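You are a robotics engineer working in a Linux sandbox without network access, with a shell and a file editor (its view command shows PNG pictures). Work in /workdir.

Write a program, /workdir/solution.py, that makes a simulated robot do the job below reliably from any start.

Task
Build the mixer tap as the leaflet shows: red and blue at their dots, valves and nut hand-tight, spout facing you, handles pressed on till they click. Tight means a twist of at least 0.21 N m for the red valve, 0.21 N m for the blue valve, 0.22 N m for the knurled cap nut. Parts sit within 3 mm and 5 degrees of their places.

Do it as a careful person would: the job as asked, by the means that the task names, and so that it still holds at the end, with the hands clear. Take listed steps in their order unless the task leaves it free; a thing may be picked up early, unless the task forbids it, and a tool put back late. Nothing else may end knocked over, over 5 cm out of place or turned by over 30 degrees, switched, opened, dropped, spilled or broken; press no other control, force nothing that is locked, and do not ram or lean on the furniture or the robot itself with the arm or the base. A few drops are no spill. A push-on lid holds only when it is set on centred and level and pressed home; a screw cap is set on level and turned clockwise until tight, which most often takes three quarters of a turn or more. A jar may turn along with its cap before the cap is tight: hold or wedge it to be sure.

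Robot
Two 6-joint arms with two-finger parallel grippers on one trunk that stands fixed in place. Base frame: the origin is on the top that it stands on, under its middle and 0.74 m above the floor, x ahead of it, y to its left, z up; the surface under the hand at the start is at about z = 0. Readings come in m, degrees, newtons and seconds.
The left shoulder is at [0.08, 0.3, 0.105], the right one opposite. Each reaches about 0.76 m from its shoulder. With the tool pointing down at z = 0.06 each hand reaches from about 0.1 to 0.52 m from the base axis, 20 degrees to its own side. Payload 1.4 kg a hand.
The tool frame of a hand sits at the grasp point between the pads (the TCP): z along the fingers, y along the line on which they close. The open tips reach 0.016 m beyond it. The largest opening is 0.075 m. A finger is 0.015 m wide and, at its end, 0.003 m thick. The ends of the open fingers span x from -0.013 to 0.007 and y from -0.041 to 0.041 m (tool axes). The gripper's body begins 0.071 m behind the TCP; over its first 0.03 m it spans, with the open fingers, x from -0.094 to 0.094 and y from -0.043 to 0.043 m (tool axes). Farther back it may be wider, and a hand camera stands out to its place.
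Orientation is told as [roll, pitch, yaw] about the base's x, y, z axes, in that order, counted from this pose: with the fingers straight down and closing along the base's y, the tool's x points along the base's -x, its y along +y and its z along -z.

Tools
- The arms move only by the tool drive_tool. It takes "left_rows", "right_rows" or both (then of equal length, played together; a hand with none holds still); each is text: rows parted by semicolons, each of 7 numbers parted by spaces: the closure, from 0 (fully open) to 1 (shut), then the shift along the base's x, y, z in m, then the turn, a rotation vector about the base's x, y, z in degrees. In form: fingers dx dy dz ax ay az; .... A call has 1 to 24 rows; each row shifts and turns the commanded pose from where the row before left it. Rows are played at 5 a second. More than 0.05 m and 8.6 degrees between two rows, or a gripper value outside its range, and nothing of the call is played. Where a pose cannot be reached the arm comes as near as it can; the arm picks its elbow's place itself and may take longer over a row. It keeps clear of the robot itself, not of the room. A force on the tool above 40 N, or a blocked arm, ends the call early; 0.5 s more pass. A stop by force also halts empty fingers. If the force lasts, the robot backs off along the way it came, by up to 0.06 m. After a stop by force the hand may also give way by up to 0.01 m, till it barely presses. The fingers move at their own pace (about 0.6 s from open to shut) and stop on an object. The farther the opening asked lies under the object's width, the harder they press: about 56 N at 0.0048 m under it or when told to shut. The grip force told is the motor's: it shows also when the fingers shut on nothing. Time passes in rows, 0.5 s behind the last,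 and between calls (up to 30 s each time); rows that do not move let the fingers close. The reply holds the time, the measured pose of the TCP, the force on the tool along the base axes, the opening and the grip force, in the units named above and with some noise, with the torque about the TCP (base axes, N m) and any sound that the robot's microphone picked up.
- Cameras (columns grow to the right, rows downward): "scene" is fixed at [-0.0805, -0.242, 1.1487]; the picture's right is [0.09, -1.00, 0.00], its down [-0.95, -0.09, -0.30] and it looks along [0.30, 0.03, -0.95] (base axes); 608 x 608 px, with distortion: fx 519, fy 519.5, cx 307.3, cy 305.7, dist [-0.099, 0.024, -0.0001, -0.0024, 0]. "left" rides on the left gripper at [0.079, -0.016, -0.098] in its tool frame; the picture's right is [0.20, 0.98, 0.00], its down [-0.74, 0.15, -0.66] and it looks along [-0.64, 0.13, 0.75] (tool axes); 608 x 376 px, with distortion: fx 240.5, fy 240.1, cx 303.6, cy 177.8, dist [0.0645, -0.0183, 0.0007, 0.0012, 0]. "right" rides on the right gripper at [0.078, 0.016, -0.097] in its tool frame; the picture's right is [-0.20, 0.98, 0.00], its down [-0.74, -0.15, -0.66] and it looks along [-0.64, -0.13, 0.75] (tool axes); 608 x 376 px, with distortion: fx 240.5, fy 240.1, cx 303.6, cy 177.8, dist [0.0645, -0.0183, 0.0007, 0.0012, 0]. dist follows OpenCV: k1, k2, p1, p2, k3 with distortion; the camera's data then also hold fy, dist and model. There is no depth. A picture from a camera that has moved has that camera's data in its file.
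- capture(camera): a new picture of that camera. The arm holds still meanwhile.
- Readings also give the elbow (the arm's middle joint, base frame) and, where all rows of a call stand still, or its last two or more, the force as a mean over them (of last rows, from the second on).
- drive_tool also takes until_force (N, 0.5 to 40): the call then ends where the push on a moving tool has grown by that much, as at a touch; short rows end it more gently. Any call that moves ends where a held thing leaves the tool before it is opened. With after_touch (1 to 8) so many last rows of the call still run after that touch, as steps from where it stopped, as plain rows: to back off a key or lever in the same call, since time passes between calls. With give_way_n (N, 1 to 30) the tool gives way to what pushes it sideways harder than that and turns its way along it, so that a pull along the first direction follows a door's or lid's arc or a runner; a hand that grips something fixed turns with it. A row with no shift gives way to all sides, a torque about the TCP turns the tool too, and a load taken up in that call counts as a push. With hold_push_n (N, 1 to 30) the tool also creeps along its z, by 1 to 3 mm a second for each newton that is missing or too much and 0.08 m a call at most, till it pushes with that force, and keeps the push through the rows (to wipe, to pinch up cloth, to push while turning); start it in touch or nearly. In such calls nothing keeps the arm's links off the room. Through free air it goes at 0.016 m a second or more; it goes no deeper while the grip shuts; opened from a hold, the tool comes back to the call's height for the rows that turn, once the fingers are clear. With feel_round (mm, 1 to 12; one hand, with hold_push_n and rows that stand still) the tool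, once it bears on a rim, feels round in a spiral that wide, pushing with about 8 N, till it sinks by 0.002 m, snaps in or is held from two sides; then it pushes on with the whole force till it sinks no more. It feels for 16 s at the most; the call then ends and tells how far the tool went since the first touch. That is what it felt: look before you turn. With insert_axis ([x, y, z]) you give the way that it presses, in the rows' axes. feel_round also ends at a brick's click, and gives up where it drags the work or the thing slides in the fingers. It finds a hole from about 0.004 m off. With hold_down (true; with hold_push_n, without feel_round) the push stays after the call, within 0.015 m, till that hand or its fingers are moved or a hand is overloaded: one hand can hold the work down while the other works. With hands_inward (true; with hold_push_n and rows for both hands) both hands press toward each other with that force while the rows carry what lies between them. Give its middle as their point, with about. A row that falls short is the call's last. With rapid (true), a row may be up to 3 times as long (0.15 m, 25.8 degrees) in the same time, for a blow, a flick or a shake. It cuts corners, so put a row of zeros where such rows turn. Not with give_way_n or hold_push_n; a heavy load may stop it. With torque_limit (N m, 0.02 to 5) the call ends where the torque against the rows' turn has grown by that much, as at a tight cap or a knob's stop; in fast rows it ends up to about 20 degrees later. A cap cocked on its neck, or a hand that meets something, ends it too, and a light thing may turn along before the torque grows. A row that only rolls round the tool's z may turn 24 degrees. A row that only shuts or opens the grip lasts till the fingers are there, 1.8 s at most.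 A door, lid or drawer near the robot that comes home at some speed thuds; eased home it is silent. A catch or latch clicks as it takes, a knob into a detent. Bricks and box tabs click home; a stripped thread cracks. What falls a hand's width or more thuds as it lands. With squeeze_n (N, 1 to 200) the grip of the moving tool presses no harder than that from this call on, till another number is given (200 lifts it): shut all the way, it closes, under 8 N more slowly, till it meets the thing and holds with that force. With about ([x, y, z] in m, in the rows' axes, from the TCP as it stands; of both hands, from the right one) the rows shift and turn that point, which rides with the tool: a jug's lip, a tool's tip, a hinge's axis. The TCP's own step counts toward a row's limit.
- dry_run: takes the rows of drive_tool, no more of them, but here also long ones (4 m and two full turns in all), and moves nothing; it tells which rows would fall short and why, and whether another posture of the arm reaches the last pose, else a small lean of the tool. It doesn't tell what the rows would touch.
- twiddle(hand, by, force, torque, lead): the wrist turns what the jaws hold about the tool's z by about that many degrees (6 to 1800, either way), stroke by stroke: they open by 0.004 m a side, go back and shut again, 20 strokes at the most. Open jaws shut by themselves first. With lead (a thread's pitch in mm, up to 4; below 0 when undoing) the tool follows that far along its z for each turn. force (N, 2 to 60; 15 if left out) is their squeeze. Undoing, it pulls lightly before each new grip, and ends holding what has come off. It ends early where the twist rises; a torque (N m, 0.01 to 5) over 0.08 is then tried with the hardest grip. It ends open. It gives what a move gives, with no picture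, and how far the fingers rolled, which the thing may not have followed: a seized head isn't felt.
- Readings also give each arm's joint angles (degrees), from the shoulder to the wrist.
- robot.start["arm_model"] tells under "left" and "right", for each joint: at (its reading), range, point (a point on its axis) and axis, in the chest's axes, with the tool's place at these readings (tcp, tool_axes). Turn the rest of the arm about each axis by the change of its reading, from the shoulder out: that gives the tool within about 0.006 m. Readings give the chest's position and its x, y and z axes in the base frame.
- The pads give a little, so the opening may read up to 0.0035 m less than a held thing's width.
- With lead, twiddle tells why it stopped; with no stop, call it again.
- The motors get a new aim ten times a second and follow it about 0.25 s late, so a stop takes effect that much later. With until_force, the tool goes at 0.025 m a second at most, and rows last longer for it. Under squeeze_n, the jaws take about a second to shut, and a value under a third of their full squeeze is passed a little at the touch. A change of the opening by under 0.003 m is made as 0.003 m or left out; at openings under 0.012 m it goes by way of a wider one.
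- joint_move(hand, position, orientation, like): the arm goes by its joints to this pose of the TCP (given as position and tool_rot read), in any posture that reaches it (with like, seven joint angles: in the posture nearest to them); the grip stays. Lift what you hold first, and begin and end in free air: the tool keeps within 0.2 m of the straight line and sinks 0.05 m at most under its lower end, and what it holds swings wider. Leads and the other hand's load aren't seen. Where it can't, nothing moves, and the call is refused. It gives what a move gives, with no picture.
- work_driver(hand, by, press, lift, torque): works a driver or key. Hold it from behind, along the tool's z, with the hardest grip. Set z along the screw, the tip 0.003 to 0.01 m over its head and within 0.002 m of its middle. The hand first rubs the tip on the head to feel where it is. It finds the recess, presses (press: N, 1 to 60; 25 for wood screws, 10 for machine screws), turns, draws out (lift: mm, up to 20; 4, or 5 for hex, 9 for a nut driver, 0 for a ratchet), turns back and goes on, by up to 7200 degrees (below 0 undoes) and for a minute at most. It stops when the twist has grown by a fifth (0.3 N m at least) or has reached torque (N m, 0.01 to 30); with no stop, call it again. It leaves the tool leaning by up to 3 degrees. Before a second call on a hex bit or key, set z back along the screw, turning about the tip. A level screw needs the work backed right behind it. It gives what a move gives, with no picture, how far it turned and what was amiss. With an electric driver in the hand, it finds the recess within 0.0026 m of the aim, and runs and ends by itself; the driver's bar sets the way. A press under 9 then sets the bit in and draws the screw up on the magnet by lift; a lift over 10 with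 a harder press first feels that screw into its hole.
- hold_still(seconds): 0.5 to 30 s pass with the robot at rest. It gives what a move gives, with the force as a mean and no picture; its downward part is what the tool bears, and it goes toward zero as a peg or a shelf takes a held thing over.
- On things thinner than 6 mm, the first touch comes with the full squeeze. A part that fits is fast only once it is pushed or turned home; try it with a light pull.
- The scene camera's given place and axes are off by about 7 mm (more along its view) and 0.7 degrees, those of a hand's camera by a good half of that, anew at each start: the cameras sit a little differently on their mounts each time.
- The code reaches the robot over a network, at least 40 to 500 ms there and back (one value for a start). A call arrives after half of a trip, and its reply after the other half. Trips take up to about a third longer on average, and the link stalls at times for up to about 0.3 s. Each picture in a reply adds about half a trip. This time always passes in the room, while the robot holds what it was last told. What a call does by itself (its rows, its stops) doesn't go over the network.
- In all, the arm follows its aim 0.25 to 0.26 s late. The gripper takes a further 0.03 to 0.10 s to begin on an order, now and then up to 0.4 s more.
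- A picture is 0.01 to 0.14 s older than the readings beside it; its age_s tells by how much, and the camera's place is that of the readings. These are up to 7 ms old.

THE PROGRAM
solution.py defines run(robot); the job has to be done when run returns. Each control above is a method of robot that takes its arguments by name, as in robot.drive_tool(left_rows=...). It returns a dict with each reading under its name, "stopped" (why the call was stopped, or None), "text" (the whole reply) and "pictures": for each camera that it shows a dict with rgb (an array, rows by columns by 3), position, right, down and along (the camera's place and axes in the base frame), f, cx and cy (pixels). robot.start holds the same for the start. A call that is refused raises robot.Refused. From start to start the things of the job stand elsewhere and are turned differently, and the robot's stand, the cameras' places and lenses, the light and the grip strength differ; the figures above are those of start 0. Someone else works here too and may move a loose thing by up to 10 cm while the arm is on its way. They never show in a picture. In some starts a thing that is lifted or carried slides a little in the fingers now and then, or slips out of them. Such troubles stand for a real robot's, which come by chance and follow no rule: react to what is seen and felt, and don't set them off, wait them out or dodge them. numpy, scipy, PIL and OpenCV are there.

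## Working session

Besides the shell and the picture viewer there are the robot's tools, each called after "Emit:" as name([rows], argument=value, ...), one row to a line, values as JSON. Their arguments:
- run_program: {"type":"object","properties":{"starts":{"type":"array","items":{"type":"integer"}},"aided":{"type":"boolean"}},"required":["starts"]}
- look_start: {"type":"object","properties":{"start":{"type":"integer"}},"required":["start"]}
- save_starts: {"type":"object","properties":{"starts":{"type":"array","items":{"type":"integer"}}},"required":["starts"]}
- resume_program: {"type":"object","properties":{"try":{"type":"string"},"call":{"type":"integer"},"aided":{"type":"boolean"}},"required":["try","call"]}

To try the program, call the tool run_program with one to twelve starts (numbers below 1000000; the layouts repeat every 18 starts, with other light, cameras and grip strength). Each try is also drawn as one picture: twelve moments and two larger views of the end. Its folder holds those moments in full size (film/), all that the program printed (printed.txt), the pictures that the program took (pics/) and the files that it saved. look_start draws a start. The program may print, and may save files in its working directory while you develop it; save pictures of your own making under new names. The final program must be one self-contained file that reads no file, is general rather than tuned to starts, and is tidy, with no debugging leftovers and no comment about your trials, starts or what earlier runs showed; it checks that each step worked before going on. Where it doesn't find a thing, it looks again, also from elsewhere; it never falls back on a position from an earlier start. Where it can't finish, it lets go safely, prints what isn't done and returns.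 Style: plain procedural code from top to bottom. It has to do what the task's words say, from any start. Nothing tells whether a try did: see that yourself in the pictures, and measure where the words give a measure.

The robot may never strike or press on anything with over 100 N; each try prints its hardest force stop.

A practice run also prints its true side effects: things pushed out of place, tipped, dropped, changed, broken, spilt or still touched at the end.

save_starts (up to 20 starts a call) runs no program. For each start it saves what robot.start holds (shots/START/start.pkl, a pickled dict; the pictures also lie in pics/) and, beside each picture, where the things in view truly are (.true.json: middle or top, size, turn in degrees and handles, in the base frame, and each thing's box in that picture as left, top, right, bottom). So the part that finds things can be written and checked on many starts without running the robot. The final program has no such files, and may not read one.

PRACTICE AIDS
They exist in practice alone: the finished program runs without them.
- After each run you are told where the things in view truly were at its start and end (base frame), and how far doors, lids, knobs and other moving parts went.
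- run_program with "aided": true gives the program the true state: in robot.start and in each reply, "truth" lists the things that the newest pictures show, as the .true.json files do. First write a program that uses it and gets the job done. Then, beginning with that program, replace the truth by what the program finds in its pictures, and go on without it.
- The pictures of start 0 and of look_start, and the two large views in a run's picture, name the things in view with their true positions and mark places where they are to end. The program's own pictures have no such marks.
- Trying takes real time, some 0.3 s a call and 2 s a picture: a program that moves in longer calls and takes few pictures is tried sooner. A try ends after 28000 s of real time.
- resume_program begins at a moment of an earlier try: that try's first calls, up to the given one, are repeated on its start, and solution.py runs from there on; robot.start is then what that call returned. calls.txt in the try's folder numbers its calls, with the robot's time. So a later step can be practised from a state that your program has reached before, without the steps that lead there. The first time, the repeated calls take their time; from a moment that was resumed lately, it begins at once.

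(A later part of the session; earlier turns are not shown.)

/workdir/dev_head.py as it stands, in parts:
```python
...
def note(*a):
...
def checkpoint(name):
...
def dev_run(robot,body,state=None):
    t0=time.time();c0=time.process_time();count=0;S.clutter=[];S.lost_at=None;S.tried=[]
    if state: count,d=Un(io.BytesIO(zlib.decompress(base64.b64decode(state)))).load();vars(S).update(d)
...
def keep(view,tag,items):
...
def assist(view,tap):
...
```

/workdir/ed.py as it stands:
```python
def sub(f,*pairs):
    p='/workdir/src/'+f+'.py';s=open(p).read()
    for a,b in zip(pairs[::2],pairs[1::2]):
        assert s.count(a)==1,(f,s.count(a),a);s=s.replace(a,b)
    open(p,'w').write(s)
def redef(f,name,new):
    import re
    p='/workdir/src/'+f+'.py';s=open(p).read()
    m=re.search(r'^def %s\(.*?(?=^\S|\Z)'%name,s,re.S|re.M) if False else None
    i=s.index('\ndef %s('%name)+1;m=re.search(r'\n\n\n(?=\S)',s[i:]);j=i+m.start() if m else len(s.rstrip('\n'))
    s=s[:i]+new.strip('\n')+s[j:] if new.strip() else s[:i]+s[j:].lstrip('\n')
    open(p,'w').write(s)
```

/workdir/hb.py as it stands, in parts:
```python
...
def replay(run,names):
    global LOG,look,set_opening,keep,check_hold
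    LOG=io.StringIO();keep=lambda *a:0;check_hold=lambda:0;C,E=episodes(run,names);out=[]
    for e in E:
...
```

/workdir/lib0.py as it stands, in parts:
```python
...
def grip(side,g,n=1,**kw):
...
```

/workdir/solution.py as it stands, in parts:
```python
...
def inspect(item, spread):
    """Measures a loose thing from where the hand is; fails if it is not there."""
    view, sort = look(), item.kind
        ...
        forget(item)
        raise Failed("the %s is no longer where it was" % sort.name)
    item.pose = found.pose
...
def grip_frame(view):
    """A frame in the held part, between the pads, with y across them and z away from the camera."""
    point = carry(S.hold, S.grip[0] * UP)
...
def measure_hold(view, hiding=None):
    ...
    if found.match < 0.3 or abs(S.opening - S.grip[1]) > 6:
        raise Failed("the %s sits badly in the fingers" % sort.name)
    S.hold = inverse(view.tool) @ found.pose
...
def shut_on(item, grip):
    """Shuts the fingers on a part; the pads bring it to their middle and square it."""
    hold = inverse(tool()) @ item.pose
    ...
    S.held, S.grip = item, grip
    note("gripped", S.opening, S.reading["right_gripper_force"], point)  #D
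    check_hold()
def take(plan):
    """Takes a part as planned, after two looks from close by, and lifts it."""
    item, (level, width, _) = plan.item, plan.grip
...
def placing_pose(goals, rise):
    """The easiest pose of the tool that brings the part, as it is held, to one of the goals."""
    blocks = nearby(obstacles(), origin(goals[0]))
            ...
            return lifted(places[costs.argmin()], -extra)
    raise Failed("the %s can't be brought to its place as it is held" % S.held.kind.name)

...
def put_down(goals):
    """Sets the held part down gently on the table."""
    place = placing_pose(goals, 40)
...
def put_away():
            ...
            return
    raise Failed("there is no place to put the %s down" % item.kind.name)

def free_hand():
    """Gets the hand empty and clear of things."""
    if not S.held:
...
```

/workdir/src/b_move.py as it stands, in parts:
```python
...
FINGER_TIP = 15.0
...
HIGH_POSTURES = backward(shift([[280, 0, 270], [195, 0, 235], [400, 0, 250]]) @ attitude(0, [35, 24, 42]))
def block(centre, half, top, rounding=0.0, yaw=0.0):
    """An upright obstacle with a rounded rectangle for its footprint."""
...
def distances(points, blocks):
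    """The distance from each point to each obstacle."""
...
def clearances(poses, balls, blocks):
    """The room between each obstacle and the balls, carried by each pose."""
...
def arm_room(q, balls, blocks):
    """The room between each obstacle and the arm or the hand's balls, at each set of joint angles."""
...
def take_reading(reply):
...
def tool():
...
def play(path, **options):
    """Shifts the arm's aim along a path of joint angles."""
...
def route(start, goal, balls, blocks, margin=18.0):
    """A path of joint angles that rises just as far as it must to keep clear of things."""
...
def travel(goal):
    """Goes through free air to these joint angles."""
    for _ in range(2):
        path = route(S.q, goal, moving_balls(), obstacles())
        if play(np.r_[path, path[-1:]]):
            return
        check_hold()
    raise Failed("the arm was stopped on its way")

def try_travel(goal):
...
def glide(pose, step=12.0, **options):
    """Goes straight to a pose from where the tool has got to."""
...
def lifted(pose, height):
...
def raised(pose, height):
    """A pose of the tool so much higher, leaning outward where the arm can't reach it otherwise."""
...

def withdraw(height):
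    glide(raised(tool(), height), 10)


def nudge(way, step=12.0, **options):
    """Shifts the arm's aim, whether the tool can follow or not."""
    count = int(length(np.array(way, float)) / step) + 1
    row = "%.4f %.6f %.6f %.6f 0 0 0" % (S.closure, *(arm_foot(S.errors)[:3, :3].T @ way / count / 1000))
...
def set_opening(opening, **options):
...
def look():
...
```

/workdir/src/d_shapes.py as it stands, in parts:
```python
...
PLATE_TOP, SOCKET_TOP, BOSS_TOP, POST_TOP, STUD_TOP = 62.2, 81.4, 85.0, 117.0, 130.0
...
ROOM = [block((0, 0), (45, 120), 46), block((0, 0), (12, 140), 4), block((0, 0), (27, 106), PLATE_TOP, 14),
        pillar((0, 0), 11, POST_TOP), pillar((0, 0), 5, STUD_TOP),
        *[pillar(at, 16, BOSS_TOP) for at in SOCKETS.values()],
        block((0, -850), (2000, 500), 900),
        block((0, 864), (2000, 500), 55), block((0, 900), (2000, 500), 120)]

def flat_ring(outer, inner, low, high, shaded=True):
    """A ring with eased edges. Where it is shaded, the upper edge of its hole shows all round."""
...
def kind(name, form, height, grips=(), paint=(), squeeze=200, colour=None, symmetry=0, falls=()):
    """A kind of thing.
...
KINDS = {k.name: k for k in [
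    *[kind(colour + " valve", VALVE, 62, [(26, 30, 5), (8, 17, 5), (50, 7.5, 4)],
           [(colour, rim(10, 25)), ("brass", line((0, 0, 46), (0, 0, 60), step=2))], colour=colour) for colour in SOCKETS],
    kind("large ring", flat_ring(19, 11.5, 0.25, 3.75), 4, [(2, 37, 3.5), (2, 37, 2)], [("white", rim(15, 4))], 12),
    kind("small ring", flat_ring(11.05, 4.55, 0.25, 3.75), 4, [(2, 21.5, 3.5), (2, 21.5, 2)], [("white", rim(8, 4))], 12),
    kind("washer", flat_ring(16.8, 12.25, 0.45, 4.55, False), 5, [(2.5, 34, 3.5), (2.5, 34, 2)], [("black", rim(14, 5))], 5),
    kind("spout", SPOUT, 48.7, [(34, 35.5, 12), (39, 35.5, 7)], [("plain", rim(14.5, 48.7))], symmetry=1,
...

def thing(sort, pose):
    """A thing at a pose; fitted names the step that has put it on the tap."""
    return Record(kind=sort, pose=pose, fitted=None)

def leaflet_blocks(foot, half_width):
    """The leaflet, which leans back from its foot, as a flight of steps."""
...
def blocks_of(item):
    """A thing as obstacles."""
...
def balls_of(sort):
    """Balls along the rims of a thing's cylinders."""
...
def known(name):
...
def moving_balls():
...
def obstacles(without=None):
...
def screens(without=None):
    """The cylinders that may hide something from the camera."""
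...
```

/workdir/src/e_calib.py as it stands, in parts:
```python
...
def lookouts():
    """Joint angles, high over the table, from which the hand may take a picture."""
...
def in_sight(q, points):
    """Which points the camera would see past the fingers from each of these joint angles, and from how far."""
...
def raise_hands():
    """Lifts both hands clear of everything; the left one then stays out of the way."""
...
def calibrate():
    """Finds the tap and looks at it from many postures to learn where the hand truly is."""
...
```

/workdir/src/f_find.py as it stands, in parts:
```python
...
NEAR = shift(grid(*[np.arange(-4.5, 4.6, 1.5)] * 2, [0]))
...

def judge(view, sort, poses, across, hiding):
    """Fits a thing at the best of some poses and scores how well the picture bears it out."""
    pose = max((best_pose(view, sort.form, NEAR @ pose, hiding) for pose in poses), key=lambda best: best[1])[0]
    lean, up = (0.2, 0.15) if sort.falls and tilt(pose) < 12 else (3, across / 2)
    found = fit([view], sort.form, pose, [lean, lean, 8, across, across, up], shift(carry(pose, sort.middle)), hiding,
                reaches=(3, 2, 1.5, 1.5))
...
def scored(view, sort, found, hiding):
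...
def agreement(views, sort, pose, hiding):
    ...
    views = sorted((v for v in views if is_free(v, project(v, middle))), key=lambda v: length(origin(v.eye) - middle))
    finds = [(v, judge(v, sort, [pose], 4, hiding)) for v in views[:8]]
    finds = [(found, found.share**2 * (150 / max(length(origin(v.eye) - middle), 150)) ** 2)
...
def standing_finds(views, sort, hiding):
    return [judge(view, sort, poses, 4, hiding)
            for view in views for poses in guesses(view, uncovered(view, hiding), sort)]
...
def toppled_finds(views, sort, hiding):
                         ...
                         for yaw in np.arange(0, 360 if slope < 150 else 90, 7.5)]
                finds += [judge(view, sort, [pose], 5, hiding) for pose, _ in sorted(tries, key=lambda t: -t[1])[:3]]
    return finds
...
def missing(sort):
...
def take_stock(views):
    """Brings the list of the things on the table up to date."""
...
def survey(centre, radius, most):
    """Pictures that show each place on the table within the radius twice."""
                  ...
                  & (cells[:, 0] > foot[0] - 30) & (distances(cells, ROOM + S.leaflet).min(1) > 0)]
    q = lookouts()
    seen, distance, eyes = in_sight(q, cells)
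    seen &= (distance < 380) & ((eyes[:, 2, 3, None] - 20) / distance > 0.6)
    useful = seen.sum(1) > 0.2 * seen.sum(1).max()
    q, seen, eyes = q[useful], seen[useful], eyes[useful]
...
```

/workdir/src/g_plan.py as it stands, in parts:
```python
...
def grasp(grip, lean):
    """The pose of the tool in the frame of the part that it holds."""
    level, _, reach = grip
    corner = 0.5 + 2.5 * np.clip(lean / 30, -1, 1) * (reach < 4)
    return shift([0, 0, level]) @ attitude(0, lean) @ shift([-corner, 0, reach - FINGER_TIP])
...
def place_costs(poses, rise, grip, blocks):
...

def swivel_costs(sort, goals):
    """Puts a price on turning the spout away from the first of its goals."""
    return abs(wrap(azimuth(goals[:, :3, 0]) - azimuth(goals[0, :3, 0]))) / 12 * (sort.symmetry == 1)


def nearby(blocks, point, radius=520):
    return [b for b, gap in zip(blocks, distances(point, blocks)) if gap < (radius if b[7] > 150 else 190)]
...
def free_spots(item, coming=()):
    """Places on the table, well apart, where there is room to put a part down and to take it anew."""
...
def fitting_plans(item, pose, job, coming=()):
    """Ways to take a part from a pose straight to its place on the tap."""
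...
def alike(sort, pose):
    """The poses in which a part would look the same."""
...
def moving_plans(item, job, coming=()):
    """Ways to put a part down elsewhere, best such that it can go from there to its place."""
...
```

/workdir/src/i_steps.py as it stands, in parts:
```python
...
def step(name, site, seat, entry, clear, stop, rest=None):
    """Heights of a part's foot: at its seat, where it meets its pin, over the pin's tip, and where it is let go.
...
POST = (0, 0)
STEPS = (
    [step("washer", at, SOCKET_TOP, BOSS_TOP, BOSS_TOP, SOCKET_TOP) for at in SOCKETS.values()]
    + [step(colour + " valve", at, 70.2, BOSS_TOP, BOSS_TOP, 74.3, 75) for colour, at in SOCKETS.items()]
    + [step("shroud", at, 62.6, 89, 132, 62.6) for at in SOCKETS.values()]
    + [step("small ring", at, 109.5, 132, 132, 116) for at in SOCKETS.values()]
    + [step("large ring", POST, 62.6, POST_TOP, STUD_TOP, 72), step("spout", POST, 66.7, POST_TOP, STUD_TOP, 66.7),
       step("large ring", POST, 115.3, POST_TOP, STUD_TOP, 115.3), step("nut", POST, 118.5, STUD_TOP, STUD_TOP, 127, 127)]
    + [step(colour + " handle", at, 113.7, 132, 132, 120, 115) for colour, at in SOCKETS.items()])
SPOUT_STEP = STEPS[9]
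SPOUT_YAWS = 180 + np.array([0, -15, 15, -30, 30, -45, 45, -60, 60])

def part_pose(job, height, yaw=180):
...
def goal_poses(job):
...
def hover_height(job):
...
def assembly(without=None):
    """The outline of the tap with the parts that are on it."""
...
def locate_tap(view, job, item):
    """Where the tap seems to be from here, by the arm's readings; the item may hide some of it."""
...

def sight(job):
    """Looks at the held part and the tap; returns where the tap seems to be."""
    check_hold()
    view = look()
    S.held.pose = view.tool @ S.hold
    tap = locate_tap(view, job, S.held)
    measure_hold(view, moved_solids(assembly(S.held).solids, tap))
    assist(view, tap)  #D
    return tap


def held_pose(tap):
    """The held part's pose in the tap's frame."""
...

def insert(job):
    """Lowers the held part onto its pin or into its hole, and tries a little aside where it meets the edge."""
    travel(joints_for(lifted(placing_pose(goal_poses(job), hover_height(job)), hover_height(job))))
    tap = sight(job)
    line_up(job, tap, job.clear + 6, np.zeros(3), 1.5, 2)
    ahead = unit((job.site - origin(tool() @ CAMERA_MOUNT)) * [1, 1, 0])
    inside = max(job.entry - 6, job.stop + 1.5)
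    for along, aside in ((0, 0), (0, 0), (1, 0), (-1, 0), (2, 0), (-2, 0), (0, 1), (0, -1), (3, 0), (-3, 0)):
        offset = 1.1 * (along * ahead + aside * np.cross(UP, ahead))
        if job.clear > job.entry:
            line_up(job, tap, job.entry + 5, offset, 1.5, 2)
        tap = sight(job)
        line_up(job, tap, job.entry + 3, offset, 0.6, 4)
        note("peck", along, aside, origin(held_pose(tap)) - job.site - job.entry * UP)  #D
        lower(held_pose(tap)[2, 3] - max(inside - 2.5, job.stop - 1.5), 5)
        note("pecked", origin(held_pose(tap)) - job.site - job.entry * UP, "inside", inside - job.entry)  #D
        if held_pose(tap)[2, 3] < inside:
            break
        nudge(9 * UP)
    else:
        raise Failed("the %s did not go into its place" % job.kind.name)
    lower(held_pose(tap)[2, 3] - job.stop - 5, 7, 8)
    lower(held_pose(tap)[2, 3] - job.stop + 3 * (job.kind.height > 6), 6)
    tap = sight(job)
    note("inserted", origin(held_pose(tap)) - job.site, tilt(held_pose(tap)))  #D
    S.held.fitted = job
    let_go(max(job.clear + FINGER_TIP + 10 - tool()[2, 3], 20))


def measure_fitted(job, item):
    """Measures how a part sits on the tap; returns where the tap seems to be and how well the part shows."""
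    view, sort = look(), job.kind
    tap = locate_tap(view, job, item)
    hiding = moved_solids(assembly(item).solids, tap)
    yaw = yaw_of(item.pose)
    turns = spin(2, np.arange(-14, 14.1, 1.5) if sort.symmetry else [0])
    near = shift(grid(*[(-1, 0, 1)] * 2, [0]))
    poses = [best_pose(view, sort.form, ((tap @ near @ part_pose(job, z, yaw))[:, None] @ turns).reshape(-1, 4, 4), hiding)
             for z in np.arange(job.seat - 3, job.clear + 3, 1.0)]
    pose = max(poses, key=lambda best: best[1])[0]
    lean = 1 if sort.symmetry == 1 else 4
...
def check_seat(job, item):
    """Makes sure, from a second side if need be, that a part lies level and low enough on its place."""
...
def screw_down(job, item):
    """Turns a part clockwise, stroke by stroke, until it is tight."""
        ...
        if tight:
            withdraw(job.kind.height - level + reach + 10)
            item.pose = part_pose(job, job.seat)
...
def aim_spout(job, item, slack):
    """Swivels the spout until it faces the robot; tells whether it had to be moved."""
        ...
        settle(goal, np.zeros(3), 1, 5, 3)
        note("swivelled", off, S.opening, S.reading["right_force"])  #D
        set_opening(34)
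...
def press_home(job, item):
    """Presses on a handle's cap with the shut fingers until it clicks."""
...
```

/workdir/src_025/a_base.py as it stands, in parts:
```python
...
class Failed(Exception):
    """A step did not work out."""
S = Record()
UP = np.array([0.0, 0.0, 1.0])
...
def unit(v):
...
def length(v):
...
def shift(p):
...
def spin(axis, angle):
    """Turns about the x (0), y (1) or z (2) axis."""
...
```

View /workdir/v/a.png

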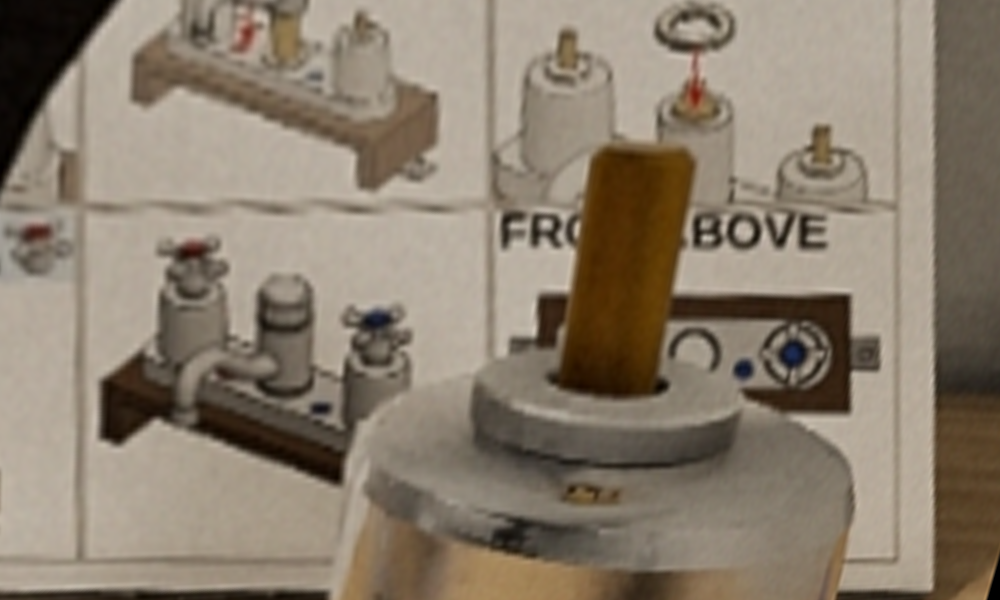

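```bash
cd /workdir; export OMP_NUM_THREADS=1; cat > src/h_handle.py <<'E'
# ---------------------------------------------------------------- taking and putting down

def settle(pose, point, across, up, tries):
    """Glides to a pose again and again until a point of the tool is this near its place; returns what is left."""
    for _ in range(tries):
        went = glide(pose)
        off = carry(tool(), point) - carry(pose, point)
        note("  settle", off, S.reading["right_force"])  #D
        check_hold()
        if length(off) > 3 and (not went or length(np.array(S.reading["right_force"])) > 18):
            nudge(off)
            raise Failed("the hand met something")
        if length(off[:2]) < across and abs(off[2]) < up:
            break
    return off


def lower(depth, give, step=3.0):
    """Lowers the hand by this much, unless it lags by more than give."""
    def height():
        return carry(tool(), FINGER_TIP * UP)[2]

    top, asked = height(), 0.0
    while top - height() < depth - 0.6 and asked - (top - height()) < give:
        way = min(step, depth - (top - height()) + 0.8)
        nudge(-way * UP, 4.1)
        asked += way
        note("  lower", asked, top - height(), S.reading["right_force"])  #D
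        check_hold()


def forget(item):
    S.lost_at = carry(item.pose, item.kind.middle)
    S.things = [other for other in S.things if other is not item]


def inspect(item, first):
    """Measures a loose thing from where the hand is; fails if it is not there."""
    view, sort, hiding = look(), item.kind, screens(item)
    pivot, starts = shift(carry(item.pose, sort.middle)), [item.pose]
    if first:
        starts = [shift(near) @ pivot @ spin(2, yaw) @ inverse(pivot) @ item.pose
                  for near in grid((-4, 4), (-4, 4), [0]) for yaw in ((0, -8, 8) if sort.symmetry else [0])]
    lean, across = 0.3 if tilt(item.pose) < 2 else 3, 2.5 if first else 1.5
    found = fit([view], sort.form, likeliest(view, sort, starts, hiding), [lean, lean, 8, across, across, 1.2],
                pivot, hiding, item.pose, (3, 2, 1.5, 1.5))
    scored(view, sort, found, hiding)
    note("inspect", sort.name, found.score, found.edges, found.match, found.share, found.x)  #D
    keep(view, "inspect", [(sort.name, found.pose)])  #D
    if found.share < 0.3 or not (found.score > 0.2 or found.edges > (0.5 if first else 0.3)):
        forget(item)
        raise Failed("the %s is no longer where it was" % sort.name)
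    item.pose = found.pose


def check_hold():
    """Fails if the held part has left the fingers, or if they now hold it at another place."""
    item = S.held
    if item and S.opening < 2.5:
        item.pose, S.held = tool() @ S.hold, None
        forget(item)
        raise Failed("the %s slipped out of the fingers" % item.kind.name)
    if item and abs(S.opening - S.grip_opening) > 3:
        raise Failed("the %s slid in the fingers" % item.kind.name)


def grip_frame(view):
    """A frame in the held part, between the pads, with y across them and z away from the camera."""
    point = carry(S.hold, S.grip[0] * UP)
    ray = point - origin(true_mount(S.errors))
    return view.tool @ shift(point) @ spin(1, azimuth(ray[[2, 0]]))


def fit_hold(view, hiding, slide, swing, reach):
    """Fits the held part, supposing that it has slid down and swung by so much since the last look."""
    sort, spread = S.held.kind, np.array([1.5, 8, 1.5, 3, 0.4, 1.5])
    last, pivot = lifted(view.tool @ S.hold, -slide), grip_frame(view)
    start = pivot @ spin(1, swing) @ inverse(pivot) @ last
    if sort.symmetry:
        start, _ = best_pose(view, sort.form, start @ spin(2, np.arange(-16, 16.1, 0.5)), hiding)
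    slips = pivot @ shift(grid(np.arange(-reach, reach + 0.1, 0.75), (-0.6, 0, 0.6), (-reach / 2, 0, reach / 2)))
    start, _ = best_pose(view, sort.form, slips @ inverse(pivot) @ start, hiding)
    found = scored(view, sort, fit([view], sort.form, start, spread, pivot, hiding, last, (2.5, 2, 1.5, 1.5)), hiding)
    found.worth = (found.edges - 0.15) * found.count - 3 * length(found.x / spread) - 0.6 * slide
    found.slide = slide  #D
    return found


def measure_hold(view, hiding=None):
    """Measures how the part sits between the fingers, with a wider search where it shows less well than before."""
    check_hold()
    sort = S.held.kind
    found = fit_hold(view, hiding, 0, 0, 1.5)
    if found.edges < 0.88 * S.hold_edges:
        slides = (0,) if sort.height < 6 else (0, 6, 12, 18)
        found = max([found] + [fit_hold(view, hiding, slide, swing, 6) for slide in slides
                               for swing in np.arange(-24, 25, 8 if slide else 4)], key=lambda found: found.worth)
    note("hold", sort.name, found.edges, found.match, found.slide, found.x, S.opening)  #D
    keep(view, "hold", [(sort.name, found.pose)])  #D
    if found.match < 0.3:
        raise Failed("the %s sits badly in the fingers" % sort.name)
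    S.hold, S.held.pose, S.hold_edges = inverse(view.tool) @ found.pose, found.pose, found.edges


def shut_on(item, grip):
    """Shuts the fingers on a part; the pads bring it to their middle and square it."""
    hold, wide = inverse(tool()) @ item.pose, S.opening
    point = carry(hold, grip[0] * UP)
    skew = np.cross(hold[:3, 2], unit(hold[:3, 2] * [1, 0, 1])) * (item.kind.height > 6)
    set_opening(0, squeeze_n=item.kind.squeeze)
    note("gripped", S.opening, S.reading["right_gripper_force"], point)  #D
    if not -4 < S.opening - grip[1] < 2.5:
        set_opening(wide)
        raise Failed("the fingers did not shut on the %s as they should" % item.kind.name)
    S.hold = motion([*np.degrees(skew), point[0], 0, point[2]]) @ shift(-point) @ hold
    S.held, S.grip, S.grip_opening, S.hold_edges = item, grip, S.opening, np.inf


def take(plan):
    """Takes a part as planned, after two looks from close by, and lifts it."""
    item, (level, width, reach) = plan.item, plan.grip
    hold = inverse(plan.pick) @ item.pose
    point = carry(hold, level * UP)
    top = max(b[7] for b in blocks_of(item)[:1 if item.kind.symmetry == 1 else None])
    note("take", item.kind.name, "lean", plan.lean, "cost", plan.cost, plan.grip, plan.gap, joints_for(plan.pick))  #D
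    S.tried.append(plan.pick)
    set_opening(width + 2 * plan.gap)
    travel(joints_for(lifted(plan.pick, min(top + 38 - plan.pick[2, 3], 70))))
    inspect(item, True)
    settle(lifted(item.pose @ inverse(hold), max(top + 19 - plan.pick[2, 3], 10) if top < 35 else 22), point, 2, 3, 2)
    inspect(item, False)
    settle(lifted(item.pose @ inverse(hold), 5), point, 9, 9, 1)
    if length(settle(item.pose @ inverse(hold), point, 1.2, 0.7, 4)) > 3:
        raise Failed("the fingers did not get round the %s" % item.kind.name)
    if not reach:
        lower(2.5, 4, 2)
    shut_on(item, plan.grip)
    pin = distances(origin(item.pose) * [1, 1, 0], ROOM[3:7]).min() < 0
    withdraw(max(40, (STUD_TOP + 14 - item.pose[2, 3]) * pin))
    measure_hold(look())


def placing_pose(goals, rise):
    """The easiest pose of the tool that brings the part, as it is held, to one of the goals."""
    blocks = nearby(obstacles(), origin(goals[0]))
    for extra in (0, 2, 5, 10, 20):
        places = lifted(goals @ inverse(S.hold), extra)
        costs = place_costs(places, rise - extra, S.grip, blocks) + swivel_costs(S.held.kind, goals)
        if np.isfinite(costs.min()):
            return lifted(places[costs.argmin()], -extra)
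    raise Failed("the %s can't be brought to its place as it is held" % S.held.kind.name)


def let_go(rise):
    S.held.pose = tool() @ S.hold
    S.held = None
    set_opening(min(S.opening + 9, 75))
    withdraw(rise)


def put_down(goals):
    """Sets the held part down gently on the table."""
    travel(joints_for(lifted(placing_pose(goals, 40), 40)))
    measure_hold(look())
    settle(lifted(placing_pose(goals, 40), 6), np.zeros(3), 3, 3, 2)
    lower(12, 5)
    let_go(45)


def put_away():
    """Sets the held part down at a free spot by feel, since it may hang lower than was last seen."""
    item, balls = S.held, balls_of(S.held.kind)
    pose = tool() @ S.hold
    underside = np.r_[carry(pose, balls[:, :3]).mean(0)[:2], (carry(pose, balls[:, :3])[:, 2] - balls[:, 3]).min()]
    for spot in free_spots(item):
        hovers = shift(spot + 35 * UP) @ spin(2, np.arange(0, 360, 15)) @ shift(-underside) @ tool()
        blocks = nearby(obstacles(), spot)
        costs = place_costs(lifted(hovers, -15), 15, S.grip, blocks)
        costs[clearances(lifted(hovers, -35) @ S.hold, balls, blocks[1:]).min(1) < 8] = np.inf
        if np.isfinite(costs.min()) and try_travel(joints_for(hovers[costs.argmin()])):
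            lower(45, 8, 4)
            let_go(45)
            forget(item)
            return
    raise Failed("there is no place to put the %s down" % item.kind.name)


def free_hand():
    """Gets the hand empty and clear of things."""
    if S.held:
        S.grip_opening = S.opening
        check_hold()
    elif S.closure == 1 and S.opening > 2.5:
        set_opening(S.opening + 10)
    for _ in range(3):
        if arm_room(S.q[None], moving_balls(), obstacles()).min() < (30 if S.held else 15):
            withdraw(35)
    if S.held:
        put_away()


E
python - <<'E'
from ed import *
sub('f_find','''def judge(view, sort, poses, across, hiding):
    """Fits a thing at the best of some poses and scores how well the picture bears it out."""
    pose = max((best_pose(view, sort.form, NEAR @ pose, hiding) for pose in poses), key=lambda best: best[1])[0]
''','''def likeliest(view, sort, poses, hiding):
    return max((best_pose(view, sort.form, NEAR @ pose, hiding) for pose in poses), key=lambda best: best[1])[0]


def judge(view, sort, poses, hiding):
    """Fits a thing at the best of some poses and scores how well the picture bears it out."""
    pose = likeliest(view, sort, poses, hiding)
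''',"else (3, across / 2)","else (3, 2)","[lean, lean, 8, across, across, up]","[lean, lean, 8, 4, 4, up]",
"[pose], 4, hiding","[pose], hiding","poses, 4, hiding","poses, hiding","[pose], 5, hiding","[pose], hiding",
'''    q = lookouts()
    seen, distance, eyes = in_sight(q, cells)
''','''    q = lookouts()
    q = q[S.chance.random(len(q)) < 0.7]
    seen, distance, eyes = in_sight(q, cells)
''')
sub('d_shapes',"[(2, 37, 3.5), (2, 37, 2)]","[(2, 37.5, 4), (2, 37.5, 0)]","[(2, 21.5, 3.5), (2, 21.5, 2)]","[(2, 21.5, 4), (2, 21.5, 0)]",
"[(2.5, 34, 3.5), (2.5, 34, 2)]","[(2.5, 34, 3.5), (2.5, 34, 0)]")
sub('g_plan',"(reach < 4)","(reach <= 4 and level < 3)")
redef('g_plan','swivel_costs','''
def swivel_costs(sort, goals):
    """Puts a price on a spout or a handle that is turned otherwise than at the first of its goals."""
    turns = azimuth(goals[:, :3, 0]) - azimuth(goals[0, :3, 0])
    return abs(wrap(turns)) / 12 * (sort.symmetry == 1) + 5 * (abs(wrap(4 * turns)) > 8) * (sort.symmetry == 4)
''')
redef('b_move','withdraw','''
def withdraw(height):
    goal = raised(tool(), height)
    for _ in range(2):
        if goal[2, 3] - tool()[2, 3] > 8:
            glide(goal, 10)
''')
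sub('b_move','''        path = route(S.q, goal, moving_balls(), obstacles())
        if play(np.r_[path, path[-1:]]):
            return
        check_hold()
''','''        path = route(S.q, goal, moving_balls(), obstacles() + [HEADROOM])
        went = play(np.r_[path, path[-1:]])
        check_hold()
        if went:
            return
''')
sub('d_shapes','''def flat_ring(''','''HEADROOM = block((0, 0), (2000, 2000), 45)  # kept on the way, for things that may have been moved


def flat_ring(''')
sub('d_shapes','''120)]


HEADROOM''','''120)]
HEADROOM''')
# steps
sub('i_steps','''step("large ring", POST, 115.3, POST_TOP, STUD_TOP, 115.3)''','''step("large ring", POST, 115.3, POST_TOP, STUD_TOP, 118)''')
redef('i_steps','sight','''
def sight(job):
    """Looks at the held part and the tap; returns where the tap seems to be."""
    view = look()
    S.held.pose = view.tool @ S.hold
    tap = locate_tap(view, job, S.held)
    measure_hold(view, moved_solids(assembly(S.held).solids, tap))
    assist(view, tap)  #D
    return tap
''')
redef('i_steps','line_up','''
def line_up(job, tap, height, yaw, offset, across, tries):
    """Holds the part upright with its foot at this height over its place."""
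    settle(tap @ shift(offset) @ part_pose(job, height, yaw) @ inverse(S.hold), origin(S.hold), across, 2, tries)
''')
redef('i_steps','insert','''
def insert(job):
    """Lowers the held part onto its pin or into its hole, and tries a little aside where it meets the edge."""
    place = placing_pose(goal_poses(job), hover_height(job))
    yaw = yaw_of(place @ S.hold)
    travel(joints_for(lifted(place, hover_height(job))))
    tap = sight(job)
    line_up(job, tap, job.clear + 6, yaw, np.zeros(3), 1.5, 2)
    ahead = unit((job.site - origin(tool() @ CAMERA_MOUNT)) * [1, 1, 0])
    inside = max(job.entry - 6, job.stop + 1.5)
    for along, aside in PECKS:
        offset = along * ahead + aside * np.cross(UP, ahead)
        if job.clear > job.entry:
            line_up(job, tap, job.entry + 5, yaw, offset, 1.5, 2)
        tap = sight(job)
        line_up(job, tap, job.entry + 3, yaw, offset, 0.6, 4)
        note("peck", along, aside, origin(held_pose(tap)) - job.site - job.entry * UP)  #D
        lower(held_pose(tap)[2, 3] - max(inside - 2.5, job.stop - 1.5), 5)
        note("pecked", origin(held_pose(tap)) - job.site - job.entry * UP, "inside", inside - job.entry)  #D
        if held_pose(tap)[2, 3] < inside:
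            lower(held_pose(tap)[2, 3] - job.stop - 5, 7, 8)
            lower(held_pose(tap)[2, 3] - job.stop + 3 * (job.kind.height > 6), 6)
            tap = sight(job)
            note("inserted", origin(held_pose(tap)) - job.site, tilt(held_pose(tap)))  #D
            if held_pose(tap)[2, 3] < max(job.entry - 4, job.stop + 4):
                S.held.fitted = job
                let_go(max(job.clear + FINGER_TIP + 10 - tool()[2, 3], 20))
                return
        nudge(max(job.entry + 9 - held_pose(tap)[2, 3], 9) * UP)
    raise Failed("the %s did not go into its place" % job.kind.name)


def centre_ring(job, item):
    """Pinches a ring lightly across its last grip, so that it drops over the edge that it may hang on."""
    level, width, _ = job.kind.grips[0]
    across = azimuth(-tool()[:3, 0]) + np.array([90, -90, 75, -75, 105, -105, 60, -60])
    poses = np.concatenate([part_pose(job, job.seat, across) @ grasp((level, width, 4), lean) for lean in range(-20, 31, 5)])
    costs = place_costs(poses, 22, (level, width + 4), nearby(obstacles(item), job.site))
    costs += np.resize(abs(wrap(2 * (across - across[0]))) / 30, len(poses))
    note("pinch", costs.min(), joints_for(poses[costs.argmin()]))  #D
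    if np.isfinite(costs.min()):
        set_opening(width + 12)
        travel(joints_for(lifted(poses[costs.argmin()], 22)))
        settle(locate_tap(look(), job, item) @ poses[costs.argmin()], FINGER_TIP * UP, 0.7, 1, 4)
        set_opening(0, squeeze_n=5)
        note("pinched", S.opening)  #D
        set_opening(width + 12)
        withdraw(25)
''')
sub('i_steps',"SPOUT_YAWS = 180","PECKS = 1.1 * np.array([(0, 0), (0, 0), (1, 0), (-1, 0), (2, 0), (-2, 0), (0, 1), (0, -1), (3, 0), (-3, 0), (1, 1), (-1, -1)])\nSPOUT_YAWS = 180")
E
cat > src/j_run.py <<'E'
# ---------------------------------------------------------------- the whole job

def move_aside(plan):
    take(plan)
    put_down(alike(plan.item.kind, plan.goal))


def find_missing(sorts):
    """Looks the table over again, and from close by where a part was lost, until parts of these kinds are known."""
    for radius in (110, 200, 300):
        if any(missing(sort) for sort in sorts):
            take_stock(survey(np.zeros(3), 1000, 14) + survey(S.lost_at, radius, 5))
    return not any(missing(sort) for sort in sorts)


def prepare():
    """Moves the parts that can't go straight to their places, or that the growing tap would shield."""
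    find_missing(KINDS.values())
    for item in [item for item in S.things if item.kind.name in KINDS]:
        last = max(i for i, job in enumerate(STEPS) if job.kind is item.kind)
        coming = [b for job in STEPS[:last] for b in blocks_of(thing(job.kind, part_pose(job, job.seat)))]
        direct = [plan.cost for plan in fitting_plans(item, item.pose, STEPS[last], coming)] + [np.inf]
        note("prepare", item.kind.name, direct[0])  #D
        if direct[0] > 9 and item.kind.height > 6:
            plans = moving_plans(item, STEPS[last], coming)
            if plans and plans[0].cost < direct[0] + 2:
                move_aside(plans[0])


def fetch(job):
    """Gets a part for the step into the hand, in a grasp that can bring it to its place."""
    if not known(job.kind.name) and not find_missing([job.kind]) and not known(job.kind.name):
        raise Failed("the %s was not found" % job.kind.name)
    for _ in range(4):
        items = known(job.kind.name)
        direct = [plan for item in items for plan in fitting_plans(item, item.pose, job)[:1]]
        easy = any(plan.cost < 12 for plan in direct)
        moves = [] if easy else [plan for item in items for plan in moving_plans(item, job)[:1]]
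        if not direct + moves:
            forget(items[0])
            break
        plan = min(direct + moves, key=lambda plan: plan.cost + 2 * (plan in moves))
        if plan in direct:
            take(plan)
            return
        move_aside(plan)
    raise Failed("the %s can't be taken where it is" % job.kind.name)


def fitted_by(job):
    return next((item for item in S.things if item.fitted is job), None)


def fit_part(job):
    """Does one step of the leaflet, or what is left of it."""
    if not fitted_by(job) and missing(job.kind) and length((S.lost_at - job.site)[:2]) < 15:
        S.things.append(thing(job.kind, part_pose(job, job.rest), job))
        S.lost_at = job.site - [20, 0, 0]
        check_seat(job, fitted_by(job))
    if not fitted_by(job):
        find_missing(KINDS.values())
        fetch(job)
        insert(job)
        if job.kind.height < 6 and job.stop > job.entry - 4:
            centre_ring(job, fitted_by(job))
        check_seat(job, fitted_by(job))
    item = fitted_by(job)
    item.pose = part_pose(job, job.rest, yaw_of(item.pose))
    if job.kind.name.endswith(("valve", "nut")):
        screw_down(job, item)
    if job is SPOUT_STEP:
        aim_spout(job, item, 4)
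    if job is NUT_STEP:
        keep_spout_aimed()
    if job.kind.name.endswith("handle"):
        press_home(job, item)
    item.pose = part_pose(job, job.seat, yaw_of(item.pose))


def keep_spout_aimed():
    """Swivels the spout back if it has been turned, and then makes sure that the nut is still tight."""
    for _ in range(3):
        if not aim_spout(SPOUT_STEP, fitted_by(SPOUT_STEP), 2.5):
            return
        screw_down(NUT_STEP, fitted_by(NUT_STEP))


def persist(action, *arguments):
    """Does something, and when it goes wrong frees the hand and tries again."""
    S.tried = []
    for tries in range(10):
        try:
            if tries:
                free_hand()
            return action(*arguments)
        except Failed as problem:
            print("Trouble:", problem)
            note("TROUBLE", problem)  #D
    raise Failed("it went wrong too often")


def get_ready():
    """Finds the tap, learns the arm's errors and finds the parts."""
    raise_hands()
    views = calibrate() + survey(np.zeros(3), 1000, 14)
    checkpoint("cal")  #D
    take_stock(views)
    S.unknown = 0
    checkpoint("det")  #D


def begin(robot):
    S.robot, S.closure, S.held, S.lost_at, S.things, S.clutter = robot, 0.0, None, np.zeros(3), [], []
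    S.unknown, S.leaflet, S.table_tone = 85, leaflet_blocks(shift([190, 0, 0]), 330), 0
    S.chance = np.random.default_rng(0)
    take_reading(robot.start)


def park():
    free_hand()
    set_opening(75)
    travel(HIGH_POSTURES[1] + [S.q[0], 0, 0, 0, 0, 0])


E
python - <<'E'
from ed import *
sub('i_steps',"SPOUT_STEP = STEPS[9]\n","SPOUT_STEP, NUT_STEP = STEPS[9], STEPS[11]\n")
sub('d_shapes','''def thing(sort, pose):''','''def thing(sort, pose, fitted=None):''',"pose=pose, fitted=None)","pose=pose, fitted=fitted)")
E
sed -i 's/S.lost_at=None;S.tried=\[\]/S.lost_at=np.zeros(3);S.tried=[];S.chance=np.random.default_rng(0)/' off.py dev_head.py
cat > t9.py <<'E'
def body(robot):
    if not hasattr(S,'q'): begin(robot);get_ready()
    if S.lost_at is None: S.lost_at=np.zeros(3)
    if not hasattr(S,'done'): persist(prepare);S.done=0;checkpoint('prep')
    while S.done<len(STEPS):
        job=STEPS[S.done];note('=== STEP',S.done,job.kind.name)
        persist(fit_part,job);S.done+=1;checkpoint('s%d'%S.done)
    persist(keep_spout_aimed);persist(park);print('all done')
E
sed -i 's/check_hold=lambda:0;/check_hold=lambda:0;S.tried=[];/' hb.py; python hb.py 025 '' 3.2
```

```text
valve      look2 n 36 xy med 1.5 p90 2.6 max 3.5 | z -0.2 sd 1.2 | depth 0.3 sd 1.3 | tilt sd 1.5 | failed 0
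valve      attap n 61 xy med 1.0 p90 2.4 max 3.4 | z 0.2 sd 1.4 | depth -0.3 sd 1.7 | tilt sd 2.0 | failed 0
washer     look2 n 20 xy med 1.2 p90 1.9 max 2.0 | z 0.6 sd 0.8 | depth -1.0 sd 0.7 | tilt sd 0.4 | failed 0
washer     attap n 74 xy med 0.7 p90 1.4 max 2.6 | z -0.5 sd 0.8 | depth 0.6 sd 1.0 | tilt sd 1.8 | failed 0
shroud     look2 n 15 xy med 2.7 p90 3.8 max 4.0 | z -0.8 sd 0.7 | depth 2.5 sd 1.1 | tilt sd 0.2 | failed 0
shroud     attap n 65 xy med 0.8 p90 1.6 max 4.6 | z -0.0 sd 1.2 | depth -0.5 sd 1.5 | tilt sd 1.4 | failed 0
small ring look2 n 13 xy med 1.5 p90 2.2 max 12.7 | z -0.5 sd 3.7 | depth 0.6 sd 4.9 | tilt sd 11.9 | failed 0
small ring attap n 42 xy med 0.9 p90 2.4 max 3.6 | z -0.3 sd 1.4 | depth 1.0 sd 1.3 | tilt sd 6.6 | failed 0
large ring look2 n 10 xy med 1.4 p90 2.6 max 2.6 | z -0.3 sd 0.9 | depth -0.3 sd 0.4 | tilt sd 0.4 | failed 0
large ring attap n 43 xy med 0.7 p90 1.5 max 3.2 | z 0.3 sd 0.6 | depth 0.0 sd 1.0 | tilt sd 3.1 | failed 0
spout      look2 n 5 xy med 2.5 p90 3.3 max 3.8 | z 2.7 sd 0.7 | depth -2.6 sd 1.3 | tilt sd 0.2 | failed 0
spout      attap n 15 xy med 2.6 p90 3.1 max 3.3 | z 0.4 sd 1.3 | depth 1.0 sd 1.5 | tilt sd 0.7 | failed 0
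nut        look2 n 5 xy med 1.2 p90 2.4 max 2.5 | z -0.3 sd 0.3 | depth 1.1 sd 0.5 | tilt sd 0.0 | failed 0
nut        attap n 12 xy med 1.1 p90 1.6 max 2.3 | z 0.7 sd 0.5 | depth 0.5 sd 0.6 | tilt sd 1.1 | failed 0
handle     look2 n 8 xy med 1.2 p90 2.1 max 3.0 | z -0.2 sd 0.5 | depth -0.4 sd 1.3 | tilt sd 0.1 | failed 0
handle     attap n 37 xy med 1.5 p90 2.2 max 2.6 | z -0.6 sd 0.7 | depth 1.4 sd 1.0 | tilt sd 1.3 | failed 0
20 410 12 blue valve [-0.9  0.3 -0. ] 7/0  0.68 0.92 0 [-0.03 -0.43 -0.45 0.02 0.14 -0.58] 29.6 
20 508 5 shroud [ 4.3  1.6 -4.6] 19/19  0.63 0.71 6 [ -0.15 -24.2 0.13 6.09 0.15 -3.27] 39.0 
20 740 2 small ring [  5.6   4.2 -34.1] 1/50 [740] gripped 15.3 53.0 [ 2.14 0.16 11.45] FAILED
20 802 2 small ring [25.2 54.1 -8.7] 1/179 [802] gripped 15.3 53.3 [ 4.07 -0.84 20.02] FAILED
21 492 3 small ring [ 1.4 -0.  -1.3] 1/23  0.31 0.56 0 [-0.14 2.58 0.29 -0.81 -0.12 -0.18] 19.9 
21 495 4 small ring [ 1.  -1.  -2.1] 6/23  0.34 0.55 0 [-0.03 -0.25 0.07 0.61 -0.14 -0.37] 19.9 
22 606 5 spout [-0.6  3.2  0.4] 1/2  0.65 0.72 0 [ 1.62 0.23 0.26 -0. 0. 0.56] 35.3 
23 125 5 washer [ 1.2 -0.3 -0.1] 4/10  0.79 0.72 0 [-0.05 -4.37 0.04 -0.68 0.19 -0.87] 32.9 
24 136 7 washer [-1.1  0.6 -1.7] 2/9  0.78 0.91 0 [-0.23 -1.49 0.21 0.86 0.2 -0.44] 32.8 
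26 129 5 washer [-0.4 -0.1 -1.1] 7/1  0.78 0.88 0 [ 0.43 -7.29 -0.48 1.3 0.35 -0.05] 33.7 
26 493 3 large ring [ 1.3 -0.2  1.6] 9/15  0.41 0.44 0 [ 0.01 0.28 -1.12 -0.01 -0.02 -0.04] 36.4 
26 496 4 large ring [0.1 0.3 1.5] 6/20  0.36 0.55 0 [-0. -0.31 0. -0. -0.06 -0.26] 36.4 
28 266 4 blue valve [-3.1 -1.3 -1.1] 1/1  0.59 0.85 0 [-0.01 0.11 -0.02 -0.05 0. -0.19] 29.7 
28 532 3 small ring [3.5 0.8 2.3] 1/19  0.55 0.65 0 [ 0. 1.58 0.4 -0.82 -0.03 -0.23] 19.3 
28 534 4 small ring [3.3 0.7 2.2] 1/20  0.59 0.75 0 [ 0.01 0.25 0.31 -0.05 -0.06 -0.15] 19.3 
```

```bash
cd /workdir && ls && wc -l src/* && cat mk.py && cat t9.py
```

```text
ba.py
cal.py
cam.py
d1.py
d2.py
dev_head.py
dev_truth.py
e1.py
ed.py
errfit.py
fd.py
ffit.py
ffit2.py
ffit3.py
ffit4.py
g1.py
g2.py
g3.py
g4.py
g5.py
g6.py
g7.py
g8.py
g9.py
gfit.py
hb.py
kin.py
lg.py
lib0.py
mk.py
mont.py
mv.py
off.py
p1.py
pics
runall.sh
runs
s1.py
s2.py
shots
sl.py
solution.py
src
src_025
st.py
start0
t.py
t0.py
t1.py
t10.py
t2.py
t3.py
t4.py
t5.py
t6.py
t7.py
t8.py
t9.py
truepose.py
v
x.py
  192 src/a_base.py
  203 src/b_move.py
  236 src/c_see.py
  149 src/d_shapes.py
  192 src/e_calib.py
  311 src/f_find.py
  143 src/g_plan.py
  201 src/h_handle.py
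  293 src/i_steps.py
  124 src/j_run.py
 2044 total
import sys,glob,base64,zlib
def core(): return ''.join(open(f).read() for f in sorted(glob.glob('/workdir/src/*.py')))
if __name__=='__main__':
    s=core()
    if sys.argv[1]=='final':
        s='\n'.join(l for l in s.split('\n') if not l.rstrip().endswith('#D')).rstrip()+'\n'
    else:
        st=repr(base64.b64encode(zlib.compress(open(sys.argv[2],'rb').read())).decode()) if len(sys.argv)>2 else None
        s+=open('/workdir/dev_head.py').read()+open(sys.argv[1]).read()+f'\ndef run(robot): dev_run(robot,body,{st})\n'
    compile(s,'solution.py','exec');open('/workdir/solution.py','w').write(s)
def body(robot):
    if not hasattr(S,'q'): begin(robot);get_ready()
    if S.lost_at is None: S.lost_at=np.zeros(3)
    if not hasattr(S,'done'): persist(prepare);S.done=0;checkpoint('prep')
    while S.done<len(STEPS):
        job=STEPS[S.done];note('=== STEP',S.done,job.kind.name)
        persist(fit_part,job);S.done+=1;checkpoint('s%d'%S.done)
    persist(keep_spout_aimed);persist(park);print('all done')
```

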